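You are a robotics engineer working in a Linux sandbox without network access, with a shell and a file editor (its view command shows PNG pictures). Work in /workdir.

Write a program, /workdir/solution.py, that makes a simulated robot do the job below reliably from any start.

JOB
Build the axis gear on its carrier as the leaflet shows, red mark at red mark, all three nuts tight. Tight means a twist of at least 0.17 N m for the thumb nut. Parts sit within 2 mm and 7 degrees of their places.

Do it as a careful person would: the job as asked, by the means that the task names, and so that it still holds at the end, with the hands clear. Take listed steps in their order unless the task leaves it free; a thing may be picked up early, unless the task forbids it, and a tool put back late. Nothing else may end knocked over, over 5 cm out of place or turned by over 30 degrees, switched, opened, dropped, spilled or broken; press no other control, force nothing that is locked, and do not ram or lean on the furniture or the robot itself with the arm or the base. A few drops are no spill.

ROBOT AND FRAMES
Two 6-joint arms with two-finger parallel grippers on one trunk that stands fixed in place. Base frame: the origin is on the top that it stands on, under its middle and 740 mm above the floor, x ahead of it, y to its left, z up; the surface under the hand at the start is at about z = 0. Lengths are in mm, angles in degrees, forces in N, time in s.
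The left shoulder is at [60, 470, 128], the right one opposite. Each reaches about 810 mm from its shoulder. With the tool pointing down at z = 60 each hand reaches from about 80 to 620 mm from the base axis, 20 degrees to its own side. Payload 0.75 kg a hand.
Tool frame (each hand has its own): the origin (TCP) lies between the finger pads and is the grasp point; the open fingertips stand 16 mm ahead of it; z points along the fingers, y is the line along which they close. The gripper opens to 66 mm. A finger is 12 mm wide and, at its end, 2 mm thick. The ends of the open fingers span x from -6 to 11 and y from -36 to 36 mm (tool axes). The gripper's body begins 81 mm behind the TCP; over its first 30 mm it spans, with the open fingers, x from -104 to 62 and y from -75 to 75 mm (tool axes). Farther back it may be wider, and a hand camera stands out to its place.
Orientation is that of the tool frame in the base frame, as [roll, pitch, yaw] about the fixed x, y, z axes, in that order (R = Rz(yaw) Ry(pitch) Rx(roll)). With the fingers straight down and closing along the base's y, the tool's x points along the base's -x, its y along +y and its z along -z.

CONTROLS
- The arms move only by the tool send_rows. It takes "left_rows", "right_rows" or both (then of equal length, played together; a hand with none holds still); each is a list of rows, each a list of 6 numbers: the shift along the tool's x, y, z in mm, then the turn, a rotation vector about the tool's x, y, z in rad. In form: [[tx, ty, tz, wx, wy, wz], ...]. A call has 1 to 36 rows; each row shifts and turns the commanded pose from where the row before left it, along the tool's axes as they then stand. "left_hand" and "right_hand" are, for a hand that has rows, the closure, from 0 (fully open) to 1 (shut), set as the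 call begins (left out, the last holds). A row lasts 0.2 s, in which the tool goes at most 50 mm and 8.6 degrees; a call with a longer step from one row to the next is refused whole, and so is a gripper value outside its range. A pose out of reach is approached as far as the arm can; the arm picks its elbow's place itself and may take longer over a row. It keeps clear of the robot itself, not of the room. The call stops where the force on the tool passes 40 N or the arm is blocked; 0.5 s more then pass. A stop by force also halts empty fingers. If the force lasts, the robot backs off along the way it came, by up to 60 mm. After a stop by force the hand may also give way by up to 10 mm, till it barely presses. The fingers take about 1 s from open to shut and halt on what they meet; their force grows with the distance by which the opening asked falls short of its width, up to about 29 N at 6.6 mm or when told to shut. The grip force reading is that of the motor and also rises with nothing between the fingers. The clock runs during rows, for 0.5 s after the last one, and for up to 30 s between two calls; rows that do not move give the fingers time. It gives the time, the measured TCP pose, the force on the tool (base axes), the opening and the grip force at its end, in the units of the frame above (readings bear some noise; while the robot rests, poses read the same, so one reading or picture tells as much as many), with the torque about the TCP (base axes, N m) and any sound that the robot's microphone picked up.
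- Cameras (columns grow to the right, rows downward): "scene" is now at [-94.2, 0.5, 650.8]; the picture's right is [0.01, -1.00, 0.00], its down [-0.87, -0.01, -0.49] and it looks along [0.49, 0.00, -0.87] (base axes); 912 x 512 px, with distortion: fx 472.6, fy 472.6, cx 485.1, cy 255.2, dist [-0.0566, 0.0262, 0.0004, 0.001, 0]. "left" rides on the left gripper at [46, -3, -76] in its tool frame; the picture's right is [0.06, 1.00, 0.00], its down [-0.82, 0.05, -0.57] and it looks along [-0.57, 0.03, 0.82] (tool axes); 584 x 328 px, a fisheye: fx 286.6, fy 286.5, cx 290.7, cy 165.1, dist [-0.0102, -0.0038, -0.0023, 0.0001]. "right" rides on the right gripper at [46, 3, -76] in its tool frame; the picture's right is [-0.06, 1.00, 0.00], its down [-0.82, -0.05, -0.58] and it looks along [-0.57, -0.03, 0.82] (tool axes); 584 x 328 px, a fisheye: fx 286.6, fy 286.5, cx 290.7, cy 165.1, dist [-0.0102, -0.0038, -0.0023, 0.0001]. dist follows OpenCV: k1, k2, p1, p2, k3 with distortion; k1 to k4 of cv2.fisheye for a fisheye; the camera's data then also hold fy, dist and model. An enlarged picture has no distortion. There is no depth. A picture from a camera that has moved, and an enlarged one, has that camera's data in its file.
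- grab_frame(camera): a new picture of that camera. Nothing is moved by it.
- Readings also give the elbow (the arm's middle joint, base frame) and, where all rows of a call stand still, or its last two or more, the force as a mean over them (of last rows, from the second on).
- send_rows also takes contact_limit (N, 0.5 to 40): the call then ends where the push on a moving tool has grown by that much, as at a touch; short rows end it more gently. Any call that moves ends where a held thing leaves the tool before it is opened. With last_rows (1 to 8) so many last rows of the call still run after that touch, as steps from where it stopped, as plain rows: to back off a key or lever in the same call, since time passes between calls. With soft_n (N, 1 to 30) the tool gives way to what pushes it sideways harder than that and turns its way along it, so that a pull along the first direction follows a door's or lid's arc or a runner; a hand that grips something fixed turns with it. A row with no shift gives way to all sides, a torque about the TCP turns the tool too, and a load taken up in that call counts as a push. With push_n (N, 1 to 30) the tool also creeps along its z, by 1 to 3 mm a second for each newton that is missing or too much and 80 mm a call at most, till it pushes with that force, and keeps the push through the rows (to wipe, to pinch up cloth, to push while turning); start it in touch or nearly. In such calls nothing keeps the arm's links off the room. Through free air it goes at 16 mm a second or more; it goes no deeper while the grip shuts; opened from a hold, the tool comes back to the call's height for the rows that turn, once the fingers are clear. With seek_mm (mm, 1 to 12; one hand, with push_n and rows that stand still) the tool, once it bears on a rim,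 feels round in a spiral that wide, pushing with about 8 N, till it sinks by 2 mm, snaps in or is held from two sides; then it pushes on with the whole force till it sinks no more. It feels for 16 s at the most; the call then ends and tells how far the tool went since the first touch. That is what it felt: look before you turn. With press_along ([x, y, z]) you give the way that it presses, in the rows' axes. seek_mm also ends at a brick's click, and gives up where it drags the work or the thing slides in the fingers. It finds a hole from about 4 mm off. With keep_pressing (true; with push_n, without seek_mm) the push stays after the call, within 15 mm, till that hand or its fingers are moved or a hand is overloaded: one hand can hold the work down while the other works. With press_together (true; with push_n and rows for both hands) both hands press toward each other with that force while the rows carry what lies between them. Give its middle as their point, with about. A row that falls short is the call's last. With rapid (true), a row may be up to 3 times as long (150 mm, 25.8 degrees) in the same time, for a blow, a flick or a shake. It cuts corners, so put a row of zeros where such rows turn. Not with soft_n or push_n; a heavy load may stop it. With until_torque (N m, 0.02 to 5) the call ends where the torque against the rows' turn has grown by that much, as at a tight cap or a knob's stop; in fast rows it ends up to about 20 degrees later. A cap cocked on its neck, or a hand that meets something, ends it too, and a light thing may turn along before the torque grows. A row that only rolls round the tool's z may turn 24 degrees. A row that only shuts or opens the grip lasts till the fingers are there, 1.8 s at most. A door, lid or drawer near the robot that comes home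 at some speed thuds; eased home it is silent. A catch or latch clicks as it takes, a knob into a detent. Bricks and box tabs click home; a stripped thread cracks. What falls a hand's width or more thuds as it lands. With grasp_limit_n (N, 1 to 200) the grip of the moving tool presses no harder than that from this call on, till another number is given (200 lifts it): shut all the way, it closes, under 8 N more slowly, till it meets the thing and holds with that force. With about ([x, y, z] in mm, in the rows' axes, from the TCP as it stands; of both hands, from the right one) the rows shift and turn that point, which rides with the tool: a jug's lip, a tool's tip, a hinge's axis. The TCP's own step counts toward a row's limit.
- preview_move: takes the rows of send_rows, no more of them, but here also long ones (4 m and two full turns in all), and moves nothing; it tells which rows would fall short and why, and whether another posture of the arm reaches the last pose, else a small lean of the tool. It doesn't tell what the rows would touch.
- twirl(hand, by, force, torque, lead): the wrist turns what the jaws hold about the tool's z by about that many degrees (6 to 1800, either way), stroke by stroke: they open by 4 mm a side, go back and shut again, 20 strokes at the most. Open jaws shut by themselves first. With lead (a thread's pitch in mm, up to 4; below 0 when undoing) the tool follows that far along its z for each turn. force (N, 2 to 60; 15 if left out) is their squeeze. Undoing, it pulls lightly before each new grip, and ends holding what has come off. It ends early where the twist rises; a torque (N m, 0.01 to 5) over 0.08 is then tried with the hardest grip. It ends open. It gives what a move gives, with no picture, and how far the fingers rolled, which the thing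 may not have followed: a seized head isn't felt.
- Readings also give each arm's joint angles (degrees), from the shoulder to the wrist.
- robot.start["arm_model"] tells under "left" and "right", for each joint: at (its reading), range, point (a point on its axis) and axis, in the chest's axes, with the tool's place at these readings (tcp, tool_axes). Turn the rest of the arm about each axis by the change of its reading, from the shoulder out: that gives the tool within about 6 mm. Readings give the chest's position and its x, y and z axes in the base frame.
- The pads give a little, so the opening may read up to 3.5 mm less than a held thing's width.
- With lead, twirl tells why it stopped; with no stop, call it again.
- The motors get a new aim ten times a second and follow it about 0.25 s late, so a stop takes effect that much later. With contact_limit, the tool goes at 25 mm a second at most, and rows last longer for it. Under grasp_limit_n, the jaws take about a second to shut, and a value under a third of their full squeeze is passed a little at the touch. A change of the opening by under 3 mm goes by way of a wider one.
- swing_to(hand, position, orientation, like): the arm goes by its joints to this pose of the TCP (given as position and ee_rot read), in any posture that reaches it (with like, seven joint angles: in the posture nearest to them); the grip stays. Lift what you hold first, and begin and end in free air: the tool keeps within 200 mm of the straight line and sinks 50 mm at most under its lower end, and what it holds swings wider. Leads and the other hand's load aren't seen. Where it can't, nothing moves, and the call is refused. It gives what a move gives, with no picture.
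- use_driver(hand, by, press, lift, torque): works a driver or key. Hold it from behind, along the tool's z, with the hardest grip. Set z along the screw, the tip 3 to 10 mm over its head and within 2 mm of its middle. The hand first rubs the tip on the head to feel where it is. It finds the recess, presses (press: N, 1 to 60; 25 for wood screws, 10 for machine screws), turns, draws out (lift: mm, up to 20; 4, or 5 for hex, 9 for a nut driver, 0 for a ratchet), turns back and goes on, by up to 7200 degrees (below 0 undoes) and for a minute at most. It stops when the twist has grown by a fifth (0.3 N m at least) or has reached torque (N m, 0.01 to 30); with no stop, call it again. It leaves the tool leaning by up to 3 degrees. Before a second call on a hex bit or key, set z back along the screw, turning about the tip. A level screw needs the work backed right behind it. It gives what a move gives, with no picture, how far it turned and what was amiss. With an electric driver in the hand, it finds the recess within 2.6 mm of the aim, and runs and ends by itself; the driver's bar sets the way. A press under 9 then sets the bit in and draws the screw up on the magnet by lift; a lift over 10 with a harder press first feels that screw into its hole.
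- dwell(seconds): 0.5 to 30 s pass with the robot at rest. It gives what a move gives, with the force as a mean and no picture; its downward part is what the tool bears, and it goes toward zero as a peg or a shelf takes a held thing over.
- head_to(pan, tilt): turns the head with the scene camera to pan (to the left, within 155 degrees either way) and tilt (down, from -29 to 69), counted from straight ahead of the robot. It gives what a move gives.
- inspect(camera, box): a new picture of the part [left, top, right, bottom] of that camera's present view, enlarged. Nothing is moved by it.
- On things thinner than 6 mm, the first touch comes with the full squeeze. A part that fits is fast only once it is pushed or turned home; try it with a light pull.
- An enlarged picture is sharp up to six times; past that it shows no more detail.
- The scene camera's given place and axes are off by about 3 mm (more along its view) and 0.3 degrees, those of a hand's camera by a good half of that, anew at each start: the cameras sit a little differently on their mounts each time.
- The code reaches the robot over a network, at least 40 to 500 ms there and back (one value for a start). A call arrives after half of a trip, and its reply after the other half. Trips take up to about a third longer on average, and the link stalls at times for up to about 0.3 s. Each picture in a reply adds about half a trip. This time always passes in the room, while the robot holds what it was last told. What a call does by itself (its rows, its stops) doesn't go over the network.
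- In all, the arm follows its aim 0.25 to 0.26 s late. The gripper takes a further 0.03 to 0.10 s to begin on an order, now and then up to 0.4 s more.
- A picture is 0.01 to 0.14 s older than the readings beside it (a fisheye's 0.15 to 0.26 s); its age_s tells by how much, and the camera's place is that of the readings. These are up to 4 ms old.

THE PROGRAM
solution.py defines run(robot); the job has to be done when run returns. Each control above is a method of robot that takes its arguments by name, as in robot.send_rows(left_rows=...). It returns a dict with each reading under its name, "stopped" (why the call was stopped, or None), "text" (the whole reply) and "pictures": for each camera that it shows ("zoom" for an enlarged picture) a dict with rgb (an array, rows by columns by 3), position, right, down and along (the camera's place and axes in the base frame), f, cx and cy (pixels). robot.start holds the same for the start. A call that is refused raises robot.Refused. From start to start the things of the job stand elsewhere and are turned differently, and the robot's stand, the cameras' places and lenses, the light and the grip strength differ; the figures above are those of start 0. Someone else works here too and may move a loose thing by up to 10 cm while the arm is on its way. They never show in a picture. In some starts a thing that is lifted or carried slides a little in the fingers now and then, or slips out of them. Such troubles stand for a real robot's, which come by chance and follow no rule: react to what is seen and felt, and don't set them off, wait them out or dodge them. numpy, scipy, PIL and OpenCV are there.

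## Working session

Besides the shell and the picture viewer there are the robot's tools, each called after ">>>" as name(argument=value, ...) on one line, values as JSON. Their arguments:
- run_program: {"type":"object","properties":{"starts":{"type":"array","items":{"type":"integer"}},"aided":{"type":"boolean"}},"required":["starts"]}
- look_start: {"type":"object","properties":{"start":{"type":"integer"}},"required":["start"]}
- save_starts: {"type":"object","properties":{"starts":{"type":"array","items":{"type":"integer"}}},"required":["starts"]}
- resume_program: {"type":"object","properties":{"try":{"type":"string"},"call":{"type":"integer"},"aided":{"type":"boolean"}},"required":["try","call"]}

Start 0 reads:
t: 0.0
left_position: [288.2, 13.5, 242.6]
left_ee_rot: [179.0, -0.5, 179.6]
left_contact_force: [0.9, 1.9, -1.6]
left_torque: [-0.05, -0.05, -0.03]
left_grip_width: 66.0
left_grip_force: 0.1
left_joint angles: [63.4, 41.6, 0.0, 22.8, 0.1, 116.8, 63.0]
left_elbow: [167.5, 252.4, 312.0]
right_position: [331.8, -253.6, 244.6]
right_ee_rot: [-179.3, -0.9, -179.7]
right_contact_force: [0.4, -0.7, 1.0]
right_torque: [0.01, 0.0, 0.01]
right_grip_width: 65.8
right_grip_force: 0.1
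right_joint angles: [38.5, -1.5, 0.0, 88.7, 0.0, 94.0, 38.2]
right_elbow: [99.7, -439.5, 427.7]
chest position: [0.1, 0.0, 127.9]
chest axes: [[1.0, 0.0, 0.0], [0.0, 1.0, 0.0], [0.0, 0.0, 1.0]]
head pan, tilt: [0.5, 60.7]
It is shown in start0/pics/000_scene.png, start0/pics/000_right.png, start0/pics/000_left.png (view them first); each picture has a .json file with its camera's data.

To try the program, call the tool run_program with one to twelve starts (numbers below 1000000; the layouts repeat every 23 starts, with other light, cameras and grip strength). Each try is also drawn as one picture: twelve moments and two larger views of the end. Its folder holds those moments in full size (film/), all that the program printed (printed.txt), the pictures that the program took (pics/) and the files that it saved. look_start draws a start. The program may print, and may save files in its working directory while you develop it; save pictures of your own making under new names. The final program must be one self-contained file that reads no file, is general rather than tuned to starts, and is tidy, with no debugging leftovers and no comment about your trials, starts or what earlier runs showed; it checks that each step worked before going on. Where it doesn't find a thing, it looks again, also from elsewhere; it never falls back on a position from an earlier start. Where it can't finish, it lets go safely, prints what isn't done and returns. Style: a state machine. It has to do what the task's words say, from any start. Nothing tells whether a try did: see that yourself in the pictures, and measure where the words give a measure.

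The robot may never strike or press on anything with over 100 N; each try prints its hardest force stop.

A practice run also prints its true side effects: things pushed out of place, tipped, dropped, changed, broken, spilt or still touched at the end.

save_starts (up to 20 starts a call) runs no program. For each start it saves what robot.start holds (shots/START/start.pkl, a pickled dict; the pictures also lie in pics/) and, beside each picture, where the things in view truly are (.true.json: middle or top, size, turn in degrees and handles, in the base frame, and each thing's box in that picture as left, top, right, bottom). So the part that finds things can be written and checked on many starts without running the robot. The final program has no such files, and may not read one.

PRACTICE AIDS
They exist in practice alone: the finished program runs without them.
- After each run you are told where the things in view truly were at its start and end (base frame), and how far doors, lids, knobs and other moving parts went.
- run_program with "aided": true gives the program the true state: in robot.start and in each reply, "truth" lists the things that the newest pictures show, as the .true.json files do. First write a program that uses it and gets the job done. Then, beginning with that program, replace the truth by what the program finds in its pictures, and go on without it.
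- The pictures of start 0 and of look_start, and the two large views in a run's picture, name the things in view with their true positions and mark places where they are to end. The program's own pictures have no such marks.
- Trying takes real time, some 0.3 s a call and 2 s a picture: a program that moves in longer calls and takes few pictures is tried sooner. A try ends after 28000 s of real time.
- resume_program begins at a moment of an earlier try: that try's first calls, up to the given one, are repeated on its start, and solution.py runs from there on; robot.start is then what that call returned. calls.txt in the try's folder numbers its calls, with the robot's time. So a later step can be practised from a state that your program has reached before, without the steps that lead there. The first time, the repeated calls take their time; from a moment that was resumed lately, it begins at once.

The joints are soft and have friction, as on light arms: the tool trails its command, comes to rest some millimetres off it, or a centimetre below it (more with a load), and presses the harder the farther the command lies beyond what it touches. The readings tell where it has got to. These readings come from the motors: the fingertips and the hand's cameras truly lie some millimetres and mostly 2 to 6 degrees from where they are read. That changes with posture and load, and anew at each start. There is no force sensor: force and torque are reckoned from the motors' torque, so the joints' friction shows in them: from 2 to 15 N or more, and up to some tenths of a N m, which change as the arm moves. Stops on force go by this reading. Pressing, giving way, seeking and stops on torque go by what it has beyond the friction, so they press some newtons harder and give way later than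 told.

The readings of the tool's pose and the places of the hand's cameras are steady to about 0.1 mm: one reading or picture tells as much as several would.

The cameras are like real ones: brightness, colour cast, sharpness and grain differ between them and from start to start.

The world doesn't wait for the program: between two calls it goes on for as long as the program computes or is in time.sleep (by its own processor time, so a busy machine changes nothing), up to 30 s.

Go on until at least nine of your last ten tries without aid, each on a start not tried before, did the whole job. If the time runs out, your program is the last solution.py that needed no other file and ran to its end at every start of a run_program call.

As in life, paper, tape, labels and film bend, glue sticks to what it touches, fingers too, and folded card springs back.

```bash
cd /workdir; ls -laR . | head -50; nproc; free -g; python3 -c "import cv2, numpy, scipy; print(cv2.__version__, numpy.__version__, scipy.__version__)"
```

```text
.:
total 16
drwxr-xr-x  4 agent agent 4096 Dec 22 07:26 .
drwxr-xr-x 22 root  root  4096 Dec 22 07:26 ..
drwxr-xr-x  2 agent agent 4096 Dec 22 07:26 pics
drwxr-xr-x  3 agent agent 4096 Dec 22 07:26 start0

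./pics:
total 8
drwxr-xr-x 2 agent agent 4096 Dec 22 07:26 .
drwxr-xr-x 4 agent agent 4096 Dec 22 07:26 ..

./start0:
total 12
drwxr-xr-x 3 agent agent 4096 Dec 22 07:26 .
drwxr-xr-x 4 agent agent 4096 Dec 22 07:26 ..
drwxr-xr-x 2 agent agent 4096 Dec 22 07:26 pics

./start0/pics:
total 1064
drwxr-xr-x 2 agent agent   4096 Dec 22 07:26 .
drwxr-xr-x 3 agent agent   4096 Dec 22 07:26 ..
-rw-r--r-- 1 agent agent    270 Jan  1  1970 000_left.json
-rw-r--r-- 1 agent agent 261806 Jan  1  1970 000_left.png
-rw-r--r-- 1 agent agent    276 Jan  1  1970 000_right.json
-rw-r--r-- 1 agent agent 244764 Jan  1  1970 000_right.png
-rw-r--r-- 1 agent agent    267 Jan  1  1970 000_scene.json
-rw-r--r-- 1 agent agent 558091 Jan  1  1970 000_scene.png
2
               total        used        free      shared  buff/cache   available
Mem:               3           0           3           0           0           3
Swap:              0           0           0
4.12.0 2.3.5 1.16.1
```

View /workdir/start0/pics/000_scene.png

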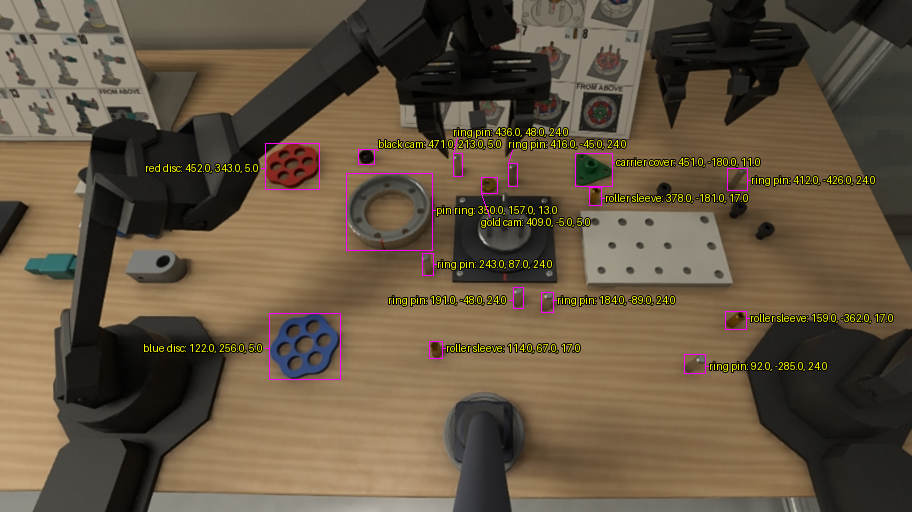

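View /workdir/start0/pics/000_right.png

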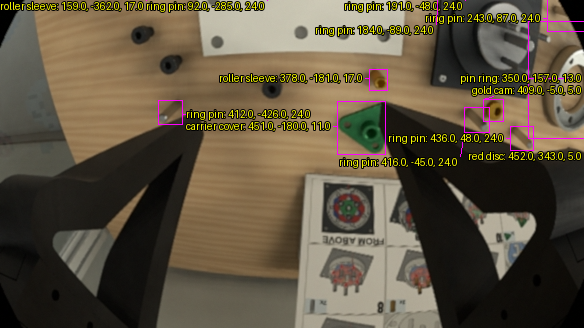

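View /workdir/start0/pics/000_left.png

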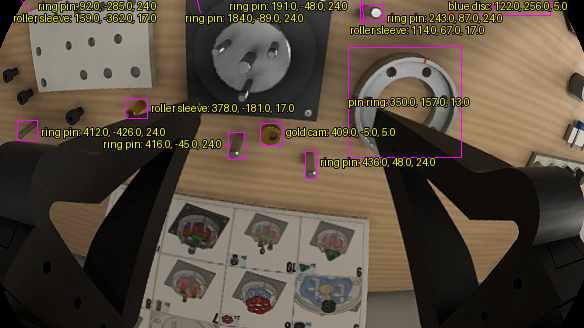

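>>> save_starts(starts=[0,1,2,3,4,5,6,7,8,9,10,11,12,13,14,15,16,17,18,19])

```text
shots/0: start.pkl, pics/000_scene.true.json, pics/000_right.true.json, pics/000_left.true.json
shots/1: start.pkl, pics/000_scene.true.json, pics/000_right.true.json, pics/000_left.true.json
shots/2: start.pkl, pics/000_scene.true.json, pics/000_right.true.json, pics/000_left.true.json
shots/3: start.pkl, pics/000_scene.true.json, pics/000_right.true.json, pics/000_left.true.json
shots/4: start.pkl, pics/000_scene.true.json, pics/000_right.true.json, pics/000_left.true.json
shots/5: start.pkl, pics/000_scene.true.json, pics/000_right.true.json, pics/000_left.true.json
shots/6: start.pkl, pics/000_scene.true.json, pics/000_right.true.json, pics/000_left.true.json
shots/7: start.pkl, pics/000_scene.true.json, pics/000_right.true.json, pics/000_left.true.json
shots/8: start.pkl, pics/000_scene.true.json, pics/000_right.true.json, pics/000_left.true.json
shots/9: start.pkl, pics/000_scene.true.json, pics/000_right.true.json, pics/000_left.true.json
shots/10: start.pkl, pics/000_scene.true.json, pics/000_right.true.json, pics/000_left.true.json
shots/11: start.pkl, pics/000_scene.true.json, pics/000_right.true.json, pics/000_left.true.json
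shots/12: start.pkl, pics/000_scene.true.json, pics/000_right.true.json, pics/000_left.true.json
shots/13: start.pkl, pics/000_scene.true.json, pics/000_right.true.json, pics/000_left.true.json
shots/14: start.pkl, pics/000_scene.true.json, pics/000_right.true.json, pics/000_left.true.json
shots/15: start.pkl, pics/000_scene.true.json, pics/000_right.true.json, pics/000_left.true.json
shots/16: start.pkl, pics/000_scene.true.json, pics/000_right.true.json, pics/000_left.true.json
shots/17: start.pkl, pics/000_scene.true.json, pics/000_right.true.json, pics/000_left.true.json
shots/18: start.pkl, pics/000_scene.true.json, pics/000_right.true.json, pics/000_left.true.json
shots/19: start.pkl, pics/000_scene.true.json, pics/000_right.true.json, pics/000_left.true.json
```

```bash
cd /workdir; cat start0/pics/*.json; ls -R shots | head -40
```

```text
{"position": [242.0, 10.6, 318.6], "right": [-0.052, 0.9985, 0.0187], "down": [0.8226, 0.0322, 0.5678], "along": [0.5662, 0.0449, -0.823], "f": 286.6, "cx": 290.7, "cy": 165.1, "fy": 286.5, "dist": [-0.0102, -0.0038, -0.0023, 0.0001], "model": "fisheye", "age_s": 0.187}{"position": [286.2, -250.2, 321.4], "right": [0.0543, 0.9984, -0.0131], "down": [0.8259, -0.0374, 0.5626], "along": [0.5612, -0.0413, -0.8267], "f": 286.6, "cx": 290.7, "cy": 165.1, "fy": 286.5, "dist": [-0.0102, -0.0038, -0.0023, 0.0001], "model": "fisheye", "age_s": 0.211}{"position": [-94.2, 0.5, 650.8], "right": [0.0086, -1.0, 0.0], "down": [-0.8723, -0.0075, -0.4889], "along": [0.4889, 0.0042, -0.8723], "f": 472.6, "cx": 485.1, "cy": 255.2, "fy": 472.6, "dist": [-0.0566, 0.0262, 0.0004, 0.001, 0], "model": "radial", "age_s": 0.047}shots:
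0
1
10
11
12
13
14
15
16
17
18
19
2
3
4
5
6
7
8
9

shots/0:
pics
start.pkl

shots/0/pics:
000_left.json
000_left.png
000_left.true.json
000_right.json
000_right.png
000_right.true.json
000_scene.json
000_scene.png
000_scene.true.json

shots/1:
pics
start.pkl
```

```bash
cd /workdir; cat shots/0/pics/000_scene.true.json; echo; cat shots/0/pics/000_left.true.json; python3 -c "
import pickle
s=pickle.load(open('shots/0/start.pkl','rb'))
for k,v in s.items():
    if k!='pictures': print(k, ':', v)
for k,v in s['pictures'].items(): print(k, {a:b for a,b in v.items() if a!='rgb'})
"
```

```text
{"time_s": 0.0, "things": [{"name": "pin ring", "centre": [350.0, 157.0, 13.0], "size": [136.0, 136.0, 25.0], "yaw": -92.0, "tilt": 0, "foot_top_z": [0.0, 25.0], "box": [346, 173, 432, 250]}, {"name": "gold cam", "centre": [409.0, -5.0, 5.0], "size": [26.0, 26.0, 10.0], "yaw": -87.0, "tilt": 0, "foot_top_z": [0.0, 10.0], "box": [481, 177, 497, 193]}, {"name": "blue disc", "centre": [122.0, 256.0, 5.0], "size": [89.0, 97.0, 10.0], "yaw": -166.0, "tilt": 0, "foot_top_z": [0.0, 10.0], "box": [269, 313, 340, 379]}, {"name": "black cam", "centre": [471.0, 213.0, 5.0], "size": [26.0, 26.0, 10.0], "yaw": 81.0, "tilt": 0, "foot_top_z": [0.0, 10.0], "box": [358, 149, 374, 164]}, {"name": "red disc", "centre": [452.0, 343.0, 5.0], "size": [97.0, 89.0, 10.0], "yaw": 131.0, "tilt": 0, "foot_top_z": [0.0, 10.0], "box": [265, 143, 319, 189]}, {"name": "ring pin", "centre": [191.0, -48.0, 24.0], "size": [12.0, 12.0, 48.0], "yaw": -143.0, "tilt": 0, "foot_top_z": [0.0, 48.0], "box": [513, 287, 523, 308]}, {"name": "ring pin", "centre": [92.0, -285.0, 24.0], "size": [12.0, 12.0, 48.0], "yaw": -79.0, "tilt": 0, "foot_top_z": [0.0, 48.0], "box": [684, 354, 705, 373]}, {"name": "ring pin", "centre": [416.0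, -45.0, 24.0], "size": [12.0, 12.0, 48.0], "yaw": 2.0, "tilt": 0, "foot_top_z": [0.0, 48.0], "box": [508, 163, 517, 186]}, {"name": "ring pin", "centre": [412.0, -426.0, 24.0], "size": [12.0, 12.0, 48.0], "yaw": 140.0, "tilt": 0, "foot_top_z": [0.0, 48.0], "box": [727, 168, 747, 190]}, {"name": "ring pin", "centre": [436.0, 48.0, 24.0], "size": [12.0, 12.0, 48.0], "yaw": -29.0, "tilt": 0, "foot_top_z": [0.0, 48.0], "box": [453, 153, 462, 176]}, {"name": "ring pin", "centre": [243.0, 87.0, 24.0], "size": [12.0, 12.0, 48.0], "yaw": -102.0, "tilt": 0, "foot_top_z": [0.0, 48.0], "box": [422, 253, 433, 275]}, {"name": "ring pin", "centre": [184.0, -89.0, 24.0], "size": [12.0, 12.0, 48.0], "yaw": -43.0, "tilt": 0, "foot_top_z": [0.0, 48.0], "box": [541, 292, 553, 312]}, {"name": "roller sleeve", "centre": [378.0, -181.0, 17.0], "size": [14.0, 14.0, 34.0], "yaw": -111.0, "tilt": 0, "foot_top_z": [0.0, 34.0], "box": [589, 187, 601, 205]}, {"name": "roller sleeve", "centre": [114.0, 67.0, 17.0], "size": [14.0, 14.0, 34.0], "yaw": -53.0, "tilt": 0, "foot_top_z": [0.0, 34.0], "box": [429, 341, 442, 358]}, {"name": "roller sleeve", "centre": [159.0, -362.0, 17.0], "size": [14.0, 14.0, 34.0], "yaw": 165.0, "tilt": 0, "foot_top_z": [0.0, 34.0], "box": [725, 311, 746, 329]}, {"name": "carrier cover", "centre": [451.0, -180.0, 11.0], "size": [70.0, 64.0, 21.0], "yaw": -66.0, "tilt": 0, "foot_top_z": [0.0, 21.0], "box": [575, 153, 612, 186]}]}
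{"time_s": 0.0, "things": [{"name": "pin ring", "centre": [350.0, 157.0, 13.0], "size": [136.0, 136.0, 25.0], "yaw": -92.0, "tilt": 0, "foot_top_z": [0.0, 25.0], "box": [348, 47, 461, 157]}, {"name": "gold cam", "centre": [409.0, -5.0, 5.0], "size": [26.0, 26.0, 10.0], "yaw": -87.0, "tilt": 0, "foot_top_z": [0.0, 10.0], "box": [260, 123, 282, 145]}, {"name": "blue disc", "centre": [122.0, 256.0, 5.0], "size": [89.0, 97.0, 10.0], "yaw": -166.0, "tilt": 0, "foot_top_z": [0.0, 10.0], "box": [448, -95, 550, 15]}, {"name": "black cam", "centre": [471.0, 213.0, 5.0], "size": [26.0, 26.0, 10.0], "yaw": 81.0, "tilt": 0, "foot_top_z": [0.0, 10.0]}, {"name": "red disc", "centre": [452.0, 343.0, 5.0], "size": [97.0, 89.0, 10.0], "yaw": 131.0, "tilt": 0, "foot_top_z": [0.0, 10.0]}, {"name": "ring pin", "centre": [191.0, -48.0, 24.0], "size": [12.0, 12.0, 48.0], "yaw": -143.0, "tilt": 0, "foot_top_z": [0.0, 48.0], "box": [229, -61, 252, -41]}, {"name": "ring pin", "centre": [92.0, -285.0, 24.0], "size": [12.0, 12.0, 48.0], "yaw": -79.0, "tilt": 0, "foot_top_z": [0.0, 48.0], "box": [38, -108, 94, -60]}, {"name": "ring pin", "centre": [416.0, -45.0, 24.0], "size": [12.0, 12.0, 48.0], "yaw": 2.0, "tilt": 0, "foot_top_z": [0.0, 48.0], "box": [228, 132, 244, 159]}, {"name": "ring pin", "centre": [412.0, -426.0, 24.0], "size": [12.0, 12.0, 48.0], "yaw": 140.0, "tilt": 0, "foot_top_z": [0.0, 48.0], "box": [17, 120, 37, 140]}, {"name": "ring pin", "centre": [436.0, 48.0, 24.0], "size": [12.0, 12.0, 48.0], "yaw": -29.0, "tilt": 0, "foot_top_z": [0.0, 48.0], "box": [305, 151, 316, 178]}, {"name": "ring pin", "centre": [243.0, 87.0, 24.0], "size": [12.0, 12.0, 48.0], "yaw": -102.0, "tilt": 0, "foot_top_z": [0.0, 48.0], "box": [360, 4, 383, 20]}, {"name": "ring pin", "centre": [184.0, -89.0, 24.0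], "size": [12.0, 12.0, 48.0], "yaw": -43.0, "tilt": 0, "foot_top_z": [0.0, 48.0], "box": [185, -67, 216, -44]}, {"name": "roller sleeve", "centre": [378.0, -181.0, 17.0], "size": [14.0, 14.0, 34.0], "yaw": -111.0, "tilt": 0, "foot_top_z": [0.0, 34.0], "box": [125, 99, 147, 118]}, {"name": "roller sleeve", "centre": [114.0, 67.0, 17.0], "size": [14.0, 14.0, 34.0], "yaw": -53.0, "tilt": 0, "foot_top_z": [0.0, 34.0], "box": [350, -114, 379, -90]}, {"name": "roller sleeve", "centre": [159.0, -362.0, 17.0], "size": [14.0, 14.0, 34.0], "yaw": 165.0, "tilt": 0, "foot_top_z": [0.0, 34.0], "box": [13, -48, 50, -9]}, {"name": "carrier cover", "centre": [451.0, -180.0, 11.0], "size": [70.0, 64.0, 21.0], "yaw": -66.0, "tilt": 0, "foot_top_z": [0.0, 21.0]}]}stopped : None
text : t: 0.0
left_position: [288.2, 13.5, 242.6]
left_ee_rot: [179.0, -0.5, 179.6]
left_contact_force: [0.9, 1.9, -1.6]
left_torque: [-0.05, -0.05, -0.03]
left_grip_width: 66.0
left_grip_force: 0.1
left_joint angles: [63.4, 41.6, 0.0, 22.8, 0.1, 116.8, 63.0]
left_elbow: [167.5, 252.4, 312.0]
right_position: [331.8, -253.6, 244.6]
right_ee_rot: [-179.3, -0.9, -179.7]
right_contact_force: [0.4, -0.7, 1.0]
right_torque: [0.01, 0.0, 0.01]
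right_grip_width: 65.8
right_grip_force: 0.1
right_joint angles: [38.5, -1.5, 0.0, 88.7, 0.0, 94.0, 38.2]
right_elbow: [99.7, -439.5, 427.7]
chest position: [0.1, 0.0, 127.9]
chest axes: [[1.0, 0.0, 0.0], [0.0, 1.0, 0.0], [0.0, 0.0, 1.0]]
head pan, tilt: [0.5, 60.7]
t : 0.0
left_position : [288.2, 13.5, 242.6]
left_ee_rot : [179.0, -0.5, 179.6]
left_contact_force : [0.9, 1.9, -1.6]
left_torque : [-0.05, -0.05, -0.03]
left_grip_width : 66.0
left_grip_force : 0.1
left_joint angles : [63.4, 41.6, 0.0, 22.8, 0.1, 116.8, 63.0]
left_elbow : [167.5, 252.4, 312.0]
right_position : [331.8, -253.6, 244.6]
right_ee_rot : [-179.3, -0.9, -179.7]
right_contact_force : [0.4, -0.7, 1.0]
right_torque : [0.01, 0.0, 0.01]
right_grip_width : 65.8
right_grip_force : 0.1
right_joint angles : [38.5, -1.5, 0.0, 88.7, 0.0, 94.0, 38.2]
right_elbow : [99.7, -439.5, 427.7]
chest position : [0.1, 0.0, 127.9]
chest axes : [[1.0, 0.0, 0.0], [0.0, 1.0, 0.0], [0.0, 0.0, 1.0]]
head pan, tilt : [0.5, 60.7]
arm_model : {'left': {'at': [63.44, 41.61, 0.0, 22.8, 0.06, 116.78, 62.97], 'range': [[-175.0, 175.0], [-104.0, 70.0], [0.0, 0.0], [2.0, 178.0], [-175.0, 175.0], [-105.0, 126.0], [-175.0, 175.0]], 'point': [[60.0, 470.0, -48.0], [60.0, 470.0, 0.0], [60.0, 470.0, 0.0], [169.0, 252.0, 184.8], [249.7, 90.7, 271.2], [290.0, 10.0, 314.4], [288.9, 11.9, 209.7]], 'axis': [[0.0, 0.0, -1.0], [0.8944, 0.4472, 0.0], [0.0, 0.0, 0.0], [0.8944, 0.4472, 0.0], [-0.4033, 0.8067, -0.432], [0.8946, 0.4468, -0.001], [0.0101, -0.0181, 0.9998]], 'slides': [False, False, False, False, False, False, False], 'tcp': [288.1, 13.6, 114.7], 'tool_axes': [[-0.9999, 0.0077, 0.0094], [0.0079, 0.9998, 0.018], [-0.0093, 0.0181, -0.9998]]}, 'right': {'at': [38.54, -1.5, 0.0, 88.66, 0.03, 93.98, 38.2], 'range': [[-175.0, 175.0], [-104.0,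 70.0], [0.0, 0.0], [2.0, 178.0], [-175.0, 175.0], [-105.0, 126.0], [-175.0, 175.0]], 'point': [[60.0, -470.0, -48.0], [60.0, -470.0, 0.0], [60.0, -470.0, 0.0], [100.4, -437.8, 301.5], [256.7, -313.3, 311.4], [334.8, -251.1, 316.4], [333.1, -252.4, 211.6]], 'axis': [[0.0, 0.0, 1.0], [-0.6231, 0.7822, 0.0], [0.0, 0.0, 0.0], [-0.6231, 0.7822, 0.0], [0.7812, 0.6223, 0.0495], [-0.6231, 0.7821, 0.0005], [-0.0158, -0.012, -0.9998]], 'slides': [False, False, False, False, False, False, False], 'tcp': [331.7, -253.5, 116.6], 'tool_axes': [[-0.9999, -0.0052, 0.0151], [-0.0054, 0.9999, -0.0119], [-0.015, -0.012, -0.9998]]}}
scene {'position': array([-9.420e+01,  5.000e-01,  6.508e+02]), 'right': array([ 0.0086, -1.    ,  0.    ]), 'down': array([-0.8723, -0.0075, -0.4889]), 'along': array([ 0.4889,  0.0042, -0.8723]), 'f': 472.6, 'cx': 485.1, 'cy': 255.2, 'fy': 472.6, 'dist': array([-0.0566,  0.0262,  0.0004,  0.001 ,  0.    ]), 'model': 'radial', 'age_s': 0.047}
right {'position': array([ 286.2, -250.2,  321.4]), 'right': array([ 0.0543,  0.9984, -0.0131]), 'down': array([ 0.8259, -0.0374,  0.5626]), 'along': array([ 0.5612, -0.0413, -0.8267]), 'f': 286.6, 'cx': 290.7, 'cy': 165.1, 'fy': 286.5, 'dist': array([-0.0102, -0.0038, -0.0023,  0.0001]), 'model': 'fisheye', 'age_s': 0.211}
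left {'position': array([242. ,  10.6, 318.6]), 'right': array([-0.052 ,  0.9985,  0.0187]), 'down': array([0.8226, 0.0322, 0.5678]), 'along': array([ 0.5662,  0.0449, -0.823 ]), 'f': 286.6, 'cx': 290.7, 'cy': 165.1, 'fy': 286.5, 'dist': array([-0.0102, -0.0038, -0.0023,  0.0001]), 'model': 'fisheye', 'age_s': 0.187}
```

>>> save_starts(starts=[20,21,22,23,24])

```text
shots/20: start.pkl, pics/000_scene.true.json, pics/000_right.true.json, pics/000_left.true.json
shots/21: start.pkl, pics/000_scene.true.json, pics/000_right.true.json, pics/000_left.true.json
shots/22: start.pkl, pics/000_scene.true.json, pics/000_right.true.json, pics/000_left.true.json
shots/23: start.pkl, pics/000_scene.true.json, pics/000_right.true.json, pics/000_left.true.json
shots/24: start.pkl, pics/000_scene.true.json, pics/000_right.true.json, pics/000_left.true.json
```

```bash
cd /workdir; python3 -c "
import cv2, numpy as np
for k,g in enumerate([range(0,6),range(6,12),range(12,18),range(18,24)]):
    ims=[cv2.imread(f'shots/{i}/pics/000_scene.png') for i in g]
    for im,i in zip(ims,g): cv2.putText(im,str(i),(10,500),0,1,(0,255,255),2)
    cv2.imwrite(f'/tmp/m{k}.png',np.vstack([np.hstack(ims[j:j+2]) for j in (0,2,4)]))
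"
```

```text
(no output)
```

View /tmp/m0.png

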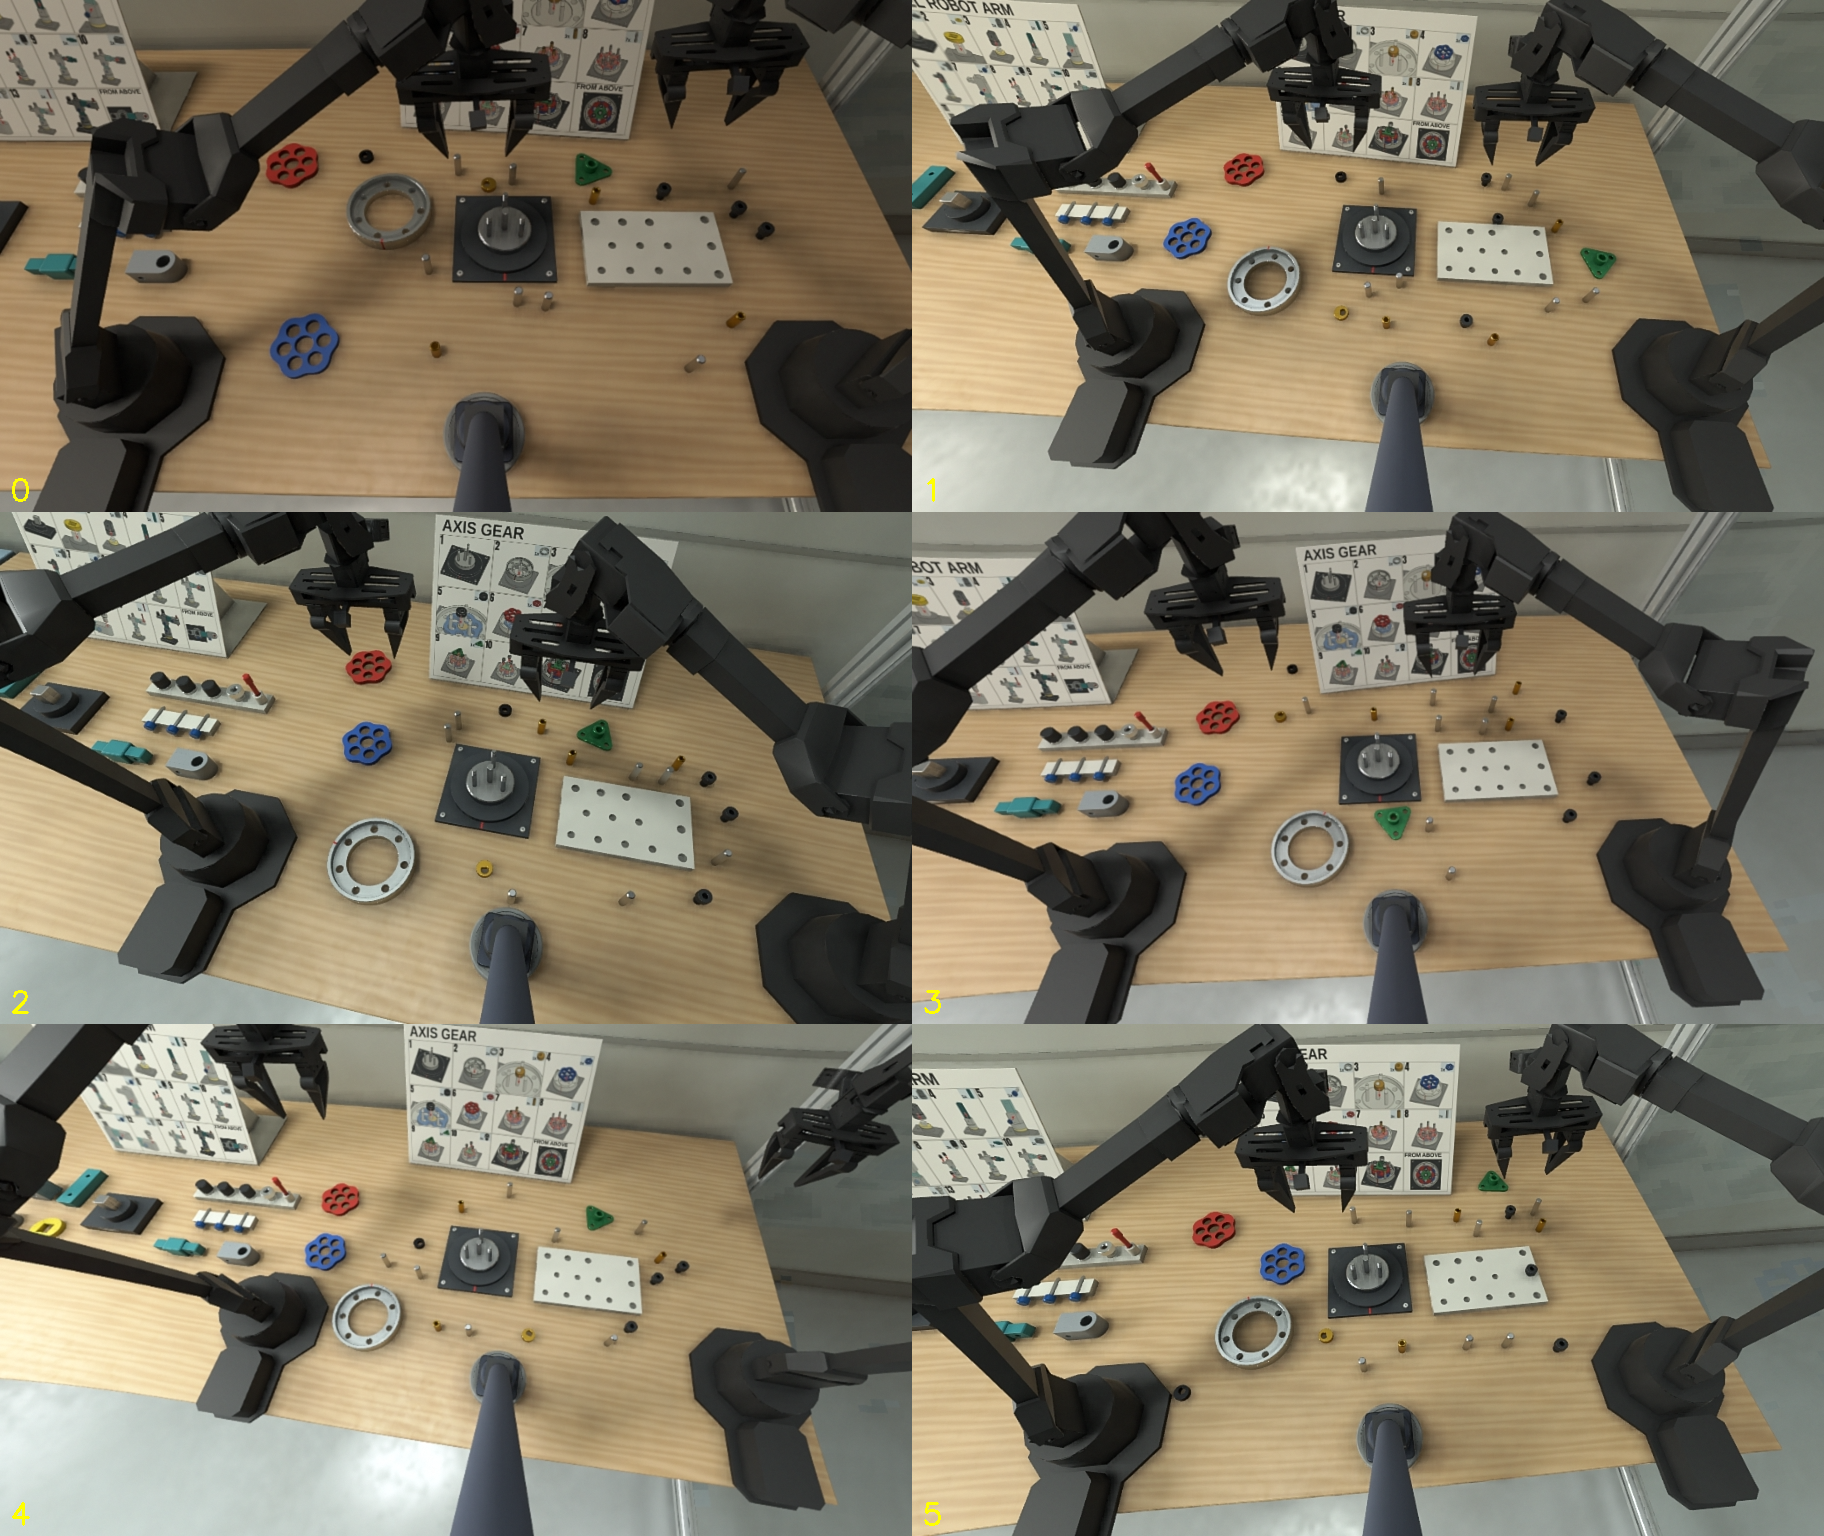

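View /tmp/m1.png

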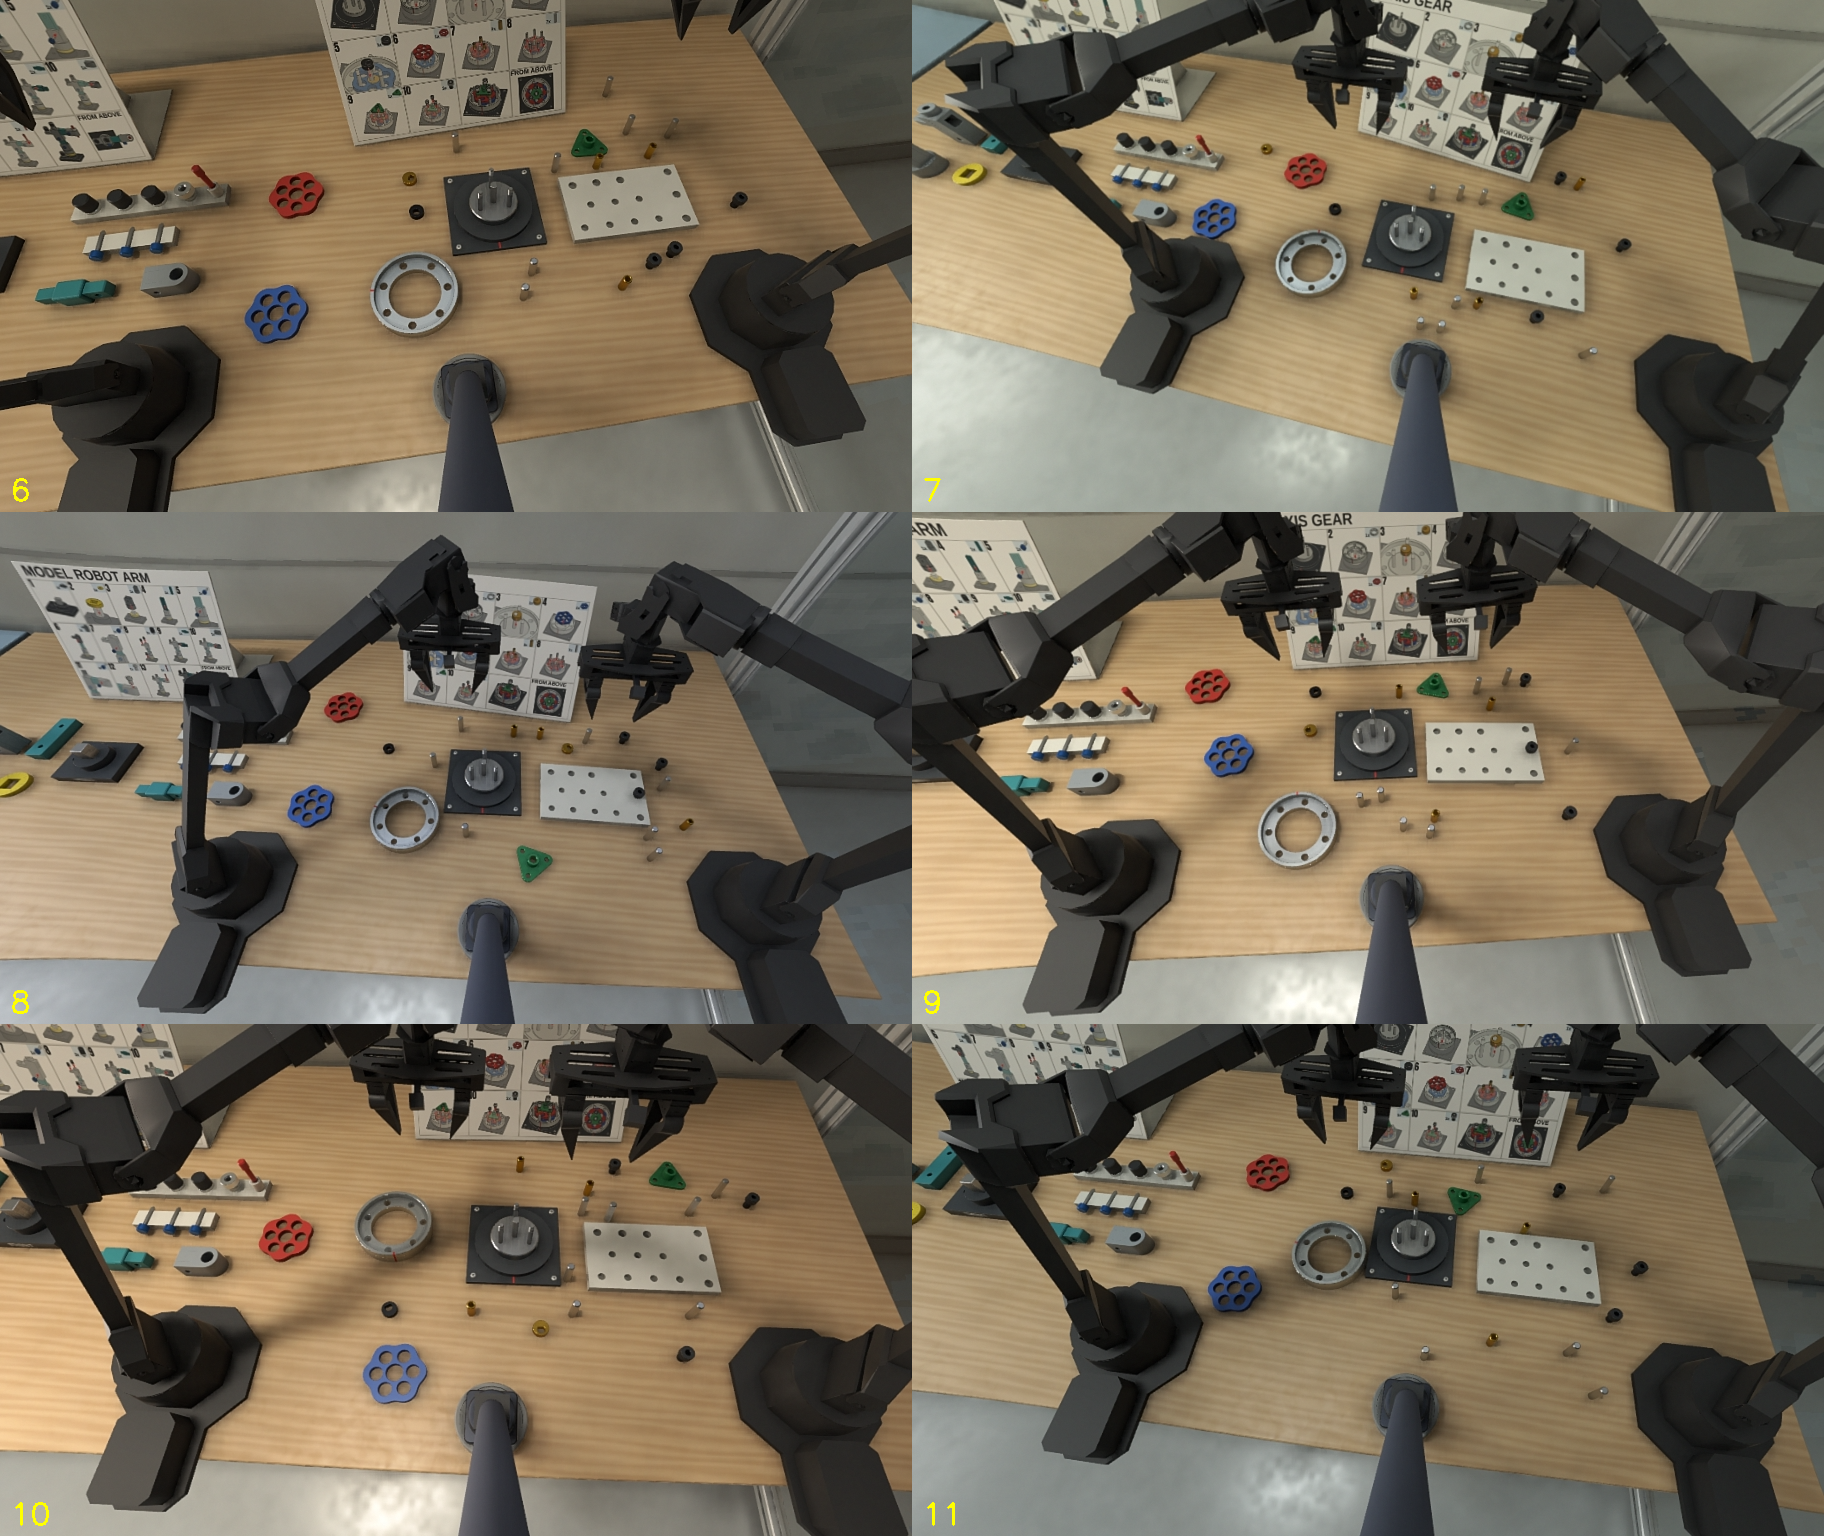

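```bash
cd /workdir; cat > solution.py <<'EOF'
import numpy as np, cv2
def save(name, pic):
    cv2.imwrite(name, pic['rgb'][:, :, ::-1])
    print(name, pic['rgb'].shape, {k: v for k, v in pic.items() if k != 'rgb'})
def run(robot):
    print([m for m in dir(robot) if not m.startswith('_')])
    print(robot.start.get('truth'))
    for i, box in enumerate([[400, 0, 610, 160], [404, 10, 510, 70], [495, 15, 605, 80], [404, 55, 510, 115], [490, 65, 600, 125], [404, 100, 500, 155], [485, 105, 590, 162], [430, 195, 530, 280], [325, 255, 410, 330], [620, 220, 700, 270], [295,150,400,255]]):
        r = robot.inspect(camera='scene', box=box)
        save(f'z{i}.png', r['pictures']['zoom'])
    print(r['text'])
EOF
```

```text
(no output)
```

>>> run_program(starts=[4], aided=true)

```text
start 4: the program ran to its end; ended at 3 s after 11 calls; force stops 0; side effects: none; picture: runs/003_start4/film.png
truly, at the start (base frame, mm): pin ring middle [89.0, 275.0, 13.0], turned 96.0 degrees; gold cam middle [97.0, -50.0, 5.0], turned 161.0 degrees; blue disc middle [229.0, 420.0, 5.0], turned -5.0 degrees; black cam middle [278.0, 212.0, 5.0], turned -122.0 degrees; red disc middle [377.0, 435.0, 5.0], turned 138.0 degrees; ring pin middle [214.0, 268.0, 24.0], turned -36.0 degrees; ring pin middle [376.0, -282.0, 24.0], turned -123.0 degrees; ring pin middle [442.0, 25.0, 24.0], turned -90.0 degrees; ring pin middle [196.0, 191.0, 24.0], turned 145.0 degrees; ring pin middle [102.0, -206.0, 24.0], turned 118.0 degrees; ring pin middle [86.0, 67.0, 24.0], turned 42.0 degrees; ring pin middle [328.0, -91.0, 24.0], turned -28.0 degrees; roller sleeve middle [383.0, 133.0, 17.0], turned 78.0 degrees; roller sleeve middle [88.0, 130.0, 17.0], turned 125.0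 degrees; roller sleeve middle [306.0, -323.0, 17.0], turned 116.0 degrees; carrier cover middle [411.0, -186.0, 11.0], turned -56.0 degrees
truly, at the end (base frame, mm): pin ring middle [89.0, 275.0, 13.0], turned 96.0 degrees; gold cam middle [97.0, -50.0, 5.0], turned 161.0 degrees; blue disc middle [229.0, 420.0, 5.0], turned -5.0 degrees; black cam middle [278.0, 212.0, 5.0], turned -122.0 degrees; red disc middle [377.0, 435.0, 5.0], turned 138.0 degrees; ring pin middle [214.0, 268.0, 24.0], turned -36.0 degrees; ring pin middle [376.0, -282.0, 24.0], turned -123.0 degrees; ring pin middle [442.0, 25.0, 24.0], turned -90.0 degrees; ring pin middle [196.0, 191.0, 24.0], turned 145.0 degrees; ring pin middle [102.0, -206.0, 24.0], turned 118.0 degrees; ring pin middle [86.0, 67.0, 24.0], turned 42.0 degrees; ring pin middle [328.0, -91.0, 24.0], turned -28.0 degrees; roller sleeve middle [383.0, 133.0, 17.0], turned 78.0 degrees; roller sleeve middle [88.0, 130.0, 17.0], turned 125.0 degrees; roller sleeve middle [306.0, -323.0, 17.0], turned 116.0 degrees; carrier cover middle [411.0, -186.0, 11.0], turned -56.0 degrees
0.1371, -0.9906,  0.    ]), 'down': array([-0.8919, -0.1235, -0.435 ]), 'along': array([ 0.4309,  0.0597, -0.9004]), 'f': 2672.4, 'cx': 690.6, 'cy': 2032.2, 'age_s': 0.02}
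z2.png (514, 912, 3) {'position': array([-98.9,   8.4, 646.9]), 'right': array([ 0.1372, -0.9905,  0.    ]), 'down': array([-0.8919, -0.1235, -0.435 ]), 'along': array([ 0.4309,  0.0597, -0.9004]), 'f': 2468.7, 'cx': -39.0, 'cy': 1838.7, 'age_s': 0.034}
z3.png (514, 912, 3) {'position': array([-98.9,   8.4, 646.9]), 'right': array([ 0.1372, -0.9906,  0.    ]), 'down': array([-0.8919, -0.1235, -0.435 ]), 'along': array([ 0.4309,  0.0597, -0.9004]), 'f': 2705.3, 'cx': 691.7, 'cy': 1670.1, 'age_s': 0.047}
z4.png (514, 912, 3) {'position': array([-98.9,   8.4, 646.9]), 'right': array([ 0.1372, -0.9906,  0.    ]), 'down': array([-0.8919, -0.1235, -0.435 ]), 'along': array([ 0.4309,  0.0597, -0.9004]), 'f': 2690.3, 'cx': -39.3, 'cy': 1578.2, 'age_s': 0.041}
z5.png (514, 912, 3) {'position': array([-98.9,   8.4, 646.9]), 'right': array([ 0.1372, -0.9906,  0.    ]), 'down': array([-0.8919, -0.1235, -0.435 ]), 'along': array([ 0.4309,  0.0597, -0.9004]), 'f': 2996.8, 'cx': 760.7, 'cy': 1425.1, 'age_s': 0.045}
z6.png (514, 912, 3) {'position': array([-98.9,   8.4, 646.9]), 'right': array([ 0.1372, -0.9906,  0.    ]), 'down': array([-0.8919, -0.1235, -0.435 ]), 'along': array([ 0.4309,  0.0597, -0.9004]), 'f': 2836.1, 'cx': 1.3, 'cy': 1310.1, 'age_s': 0.025}
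z7.png (514, 912, 3) {'position': array([-98.9,   8.4, 646.9]), 'right': array([ 0.1372, -0.9906,  0.    ]), 'down': array([-0.8919, -0.1235, -0.435 ]), 'along': array([ 0.4309,  0.0597, -0.9004]), 'f': 1996.8, 'cx': 487.1, 'cy': 364.1, 'age_s': 0.029}
z8.png (514, 912, 3) {'position': array([-98.9,   8.4, 646.9]), 'right': array([ 0.1372, -0.9906,  0.    ]), 'down': array([-0.8919, -0.1235, -0.435 ]), 'along': array([ 0.4309,  0.0597, -0.9004]), 'f': 2234.1, 'cx': 1258.3, 'cy': 1.7, 'age_s': 0.042}
z9.png (514, 912, 3) {'position': array([-98.9,   8.4, 646.9]), 'right': array([ 0.1372, -0.9906,  0.    ]), 'down': array([-0.8919, -0.1235, -0.435 ]), 'along': array([ 0.4309,  0.0597, -0.9004]), 'f': 3341.6, 'cx': -1333.3, 'cy': 362.5, 'age_s': 0.046}
z10.png (514, 912, 3) {'position': array([-98.9,   8.4, 646.9]), 'right': array([ 0.1372, -0.9906,  0.    ]), 'down': array([-0.8919, -0.1235, -0.435 ]), 'along': array([ 0.4309,  0.0597, -0.9004]), 'f': 1585.0, 'cx': 1125.1, 'cy': 514.5, 'age_s': 0.05}
4.78 times; it has an f, cx and cy of its own
```

```bash
cd /workdir; ls runs/003_start4 runs/003_start4/pics; head -c 1500 runs/003_start4/printed.txt; cat runs/003_start4/calls.txt; cd runs/003_start4; python3 -c "
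import cv2, numpy as np
ims=[cv2.imread(f'z{i}.png') for i in range(1,7)]
cv2.imwrite('/tmp/a.png',np.vstack([np.hstack(ims[j:j+2]) for j in (0,2,4)]))
ims=[cv2.imread(f'z{i}.png') for i in range(7,11)]
cv2.imwrite('/tmp/b.png',np.vstack([np.hstack(ims[j:j+2]) for j in (0,2)]))
"
```

```text
runs/003_start4:
calls.txt
film
film.png
pics
printed.txt
solution.py
z0.png
z1.png
z10.png
z2.png
z3.png
z4.png
z5.png
z6.png
z7.png
z8.png
z9.png

runs/003_start4/pics:
000_left.json
000_left.png
000_right.json
000_right.png
000_scene.json
000_scene.png
001_zoom.json
001_zoom.png
002_zoom.json
002_zoom.png
003_zoom.json
003_zoom.png
004_zoom.json
004_zoom.png
005_zoom.json
005_zoom.png
006_zoom.json
006_zoom.png
007_zoom.json
007_zoom.png
008_zoom.json
008_zoom.png
009_zoom.json
009_zoom.png
010_zoom.json
010_zoom.png
011_zoom.json
011_zoom.png
['Refused', 'start']
[{'name': 'pin ring', 'centre': [89.0, 275.0, 13.0], 'size': [136.0, 136.0, 25.0], 'yaw': 96.0, 'tilt': 0, 'foot_top_z': [0.0, 25.0]}, {'name': 'gold cam', 'centre': [97.0, -50.0, 5.0], 'size': [26.0, 26.0, 10.0], 'yaw': 161.0, 'tilt': 0, 'foot_top_z': [0.0, 10.0]}, {'name': 'blue disc', 'centre': [229.0, 420.0, 5.0], 'size': [89.0, 97.0, 10.0], 'yaw': -5.0, 'tilt': 0, 'foot_top_z': [0.0, 10.0]}, {'name': 'black cam', 'centre': [278.0, 212.0, 5.0], 'size': [26.0, 26.0, 10.0], 'yaw': -122.0, 'tilt': 0, 'foot_top_z': [0.0, 10.0]}, {'name': 'red disc', 'centre': [377.0, 435.0, 5.0], 'size': [97.0, 89.0, 10.0], 'yaw': 138.0, 'tilt': 0, 'foot_top_z': [0.0, 10.0]}, {'name': 'ring pin', 'centre': [214.0, 268.0, 24.0], 'size': [12.0, 12.0, 48.0], 'yaw': -36.0, 'tilt': 0, 'foot_top_z': [0.0, 48.0]}, {'name': 'ring pin', 'centre': [376.0, -282.0, 24.0], 'size': [12.0, 12.0, 48.0], 'yaw': -123.0, 'tilt': 0, 'foot_top_z': [0.0, 48.0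]}, {'name': 'ring pin', 'centre': [442.0, 25.0, 24.0], 'size': [12.0, 12.0, 48.0], 'yaw': -90.0, 'tilt': 0, 'foot_top_z': [0.0, 48.0]}, {'name': 'ring pin', 'centre': [196.0, 191.0, 24.0], 'size': [12.0, 12.0, 48.0], 'yaw': 145.0, 'tilt': 0, 'foot_top_z': [0.0, 48.0]}, {'name': 'ring pin', 'centre': [102.0, -206.0, 24.0], 'size': [12.0, 12.0, 48.0], 'yaw': 118.0, 'tilt': 0, 'foot_top_z': [0.0, 48.0]}, {'name': 'ring pin', 'centre': [86.0, 67.0, 24.0], 'size': [12.0, 12.0, 48.0], 'yaw': 42.0, 'tilt': 0, 'foot_top_z': [0.0, 48.0]}, {'name':1 0.1 s inspect
2 0.4 s inspect
3 0.7 s inspect
4 0.9 s inspect
5 1.2 s inspect
6 1.5 s inspect
7 1.8 s inspect
8 2.0 s inspect
9 2.3 s inspect
10 2.6 s inspect
11 2.8 s inspect
```

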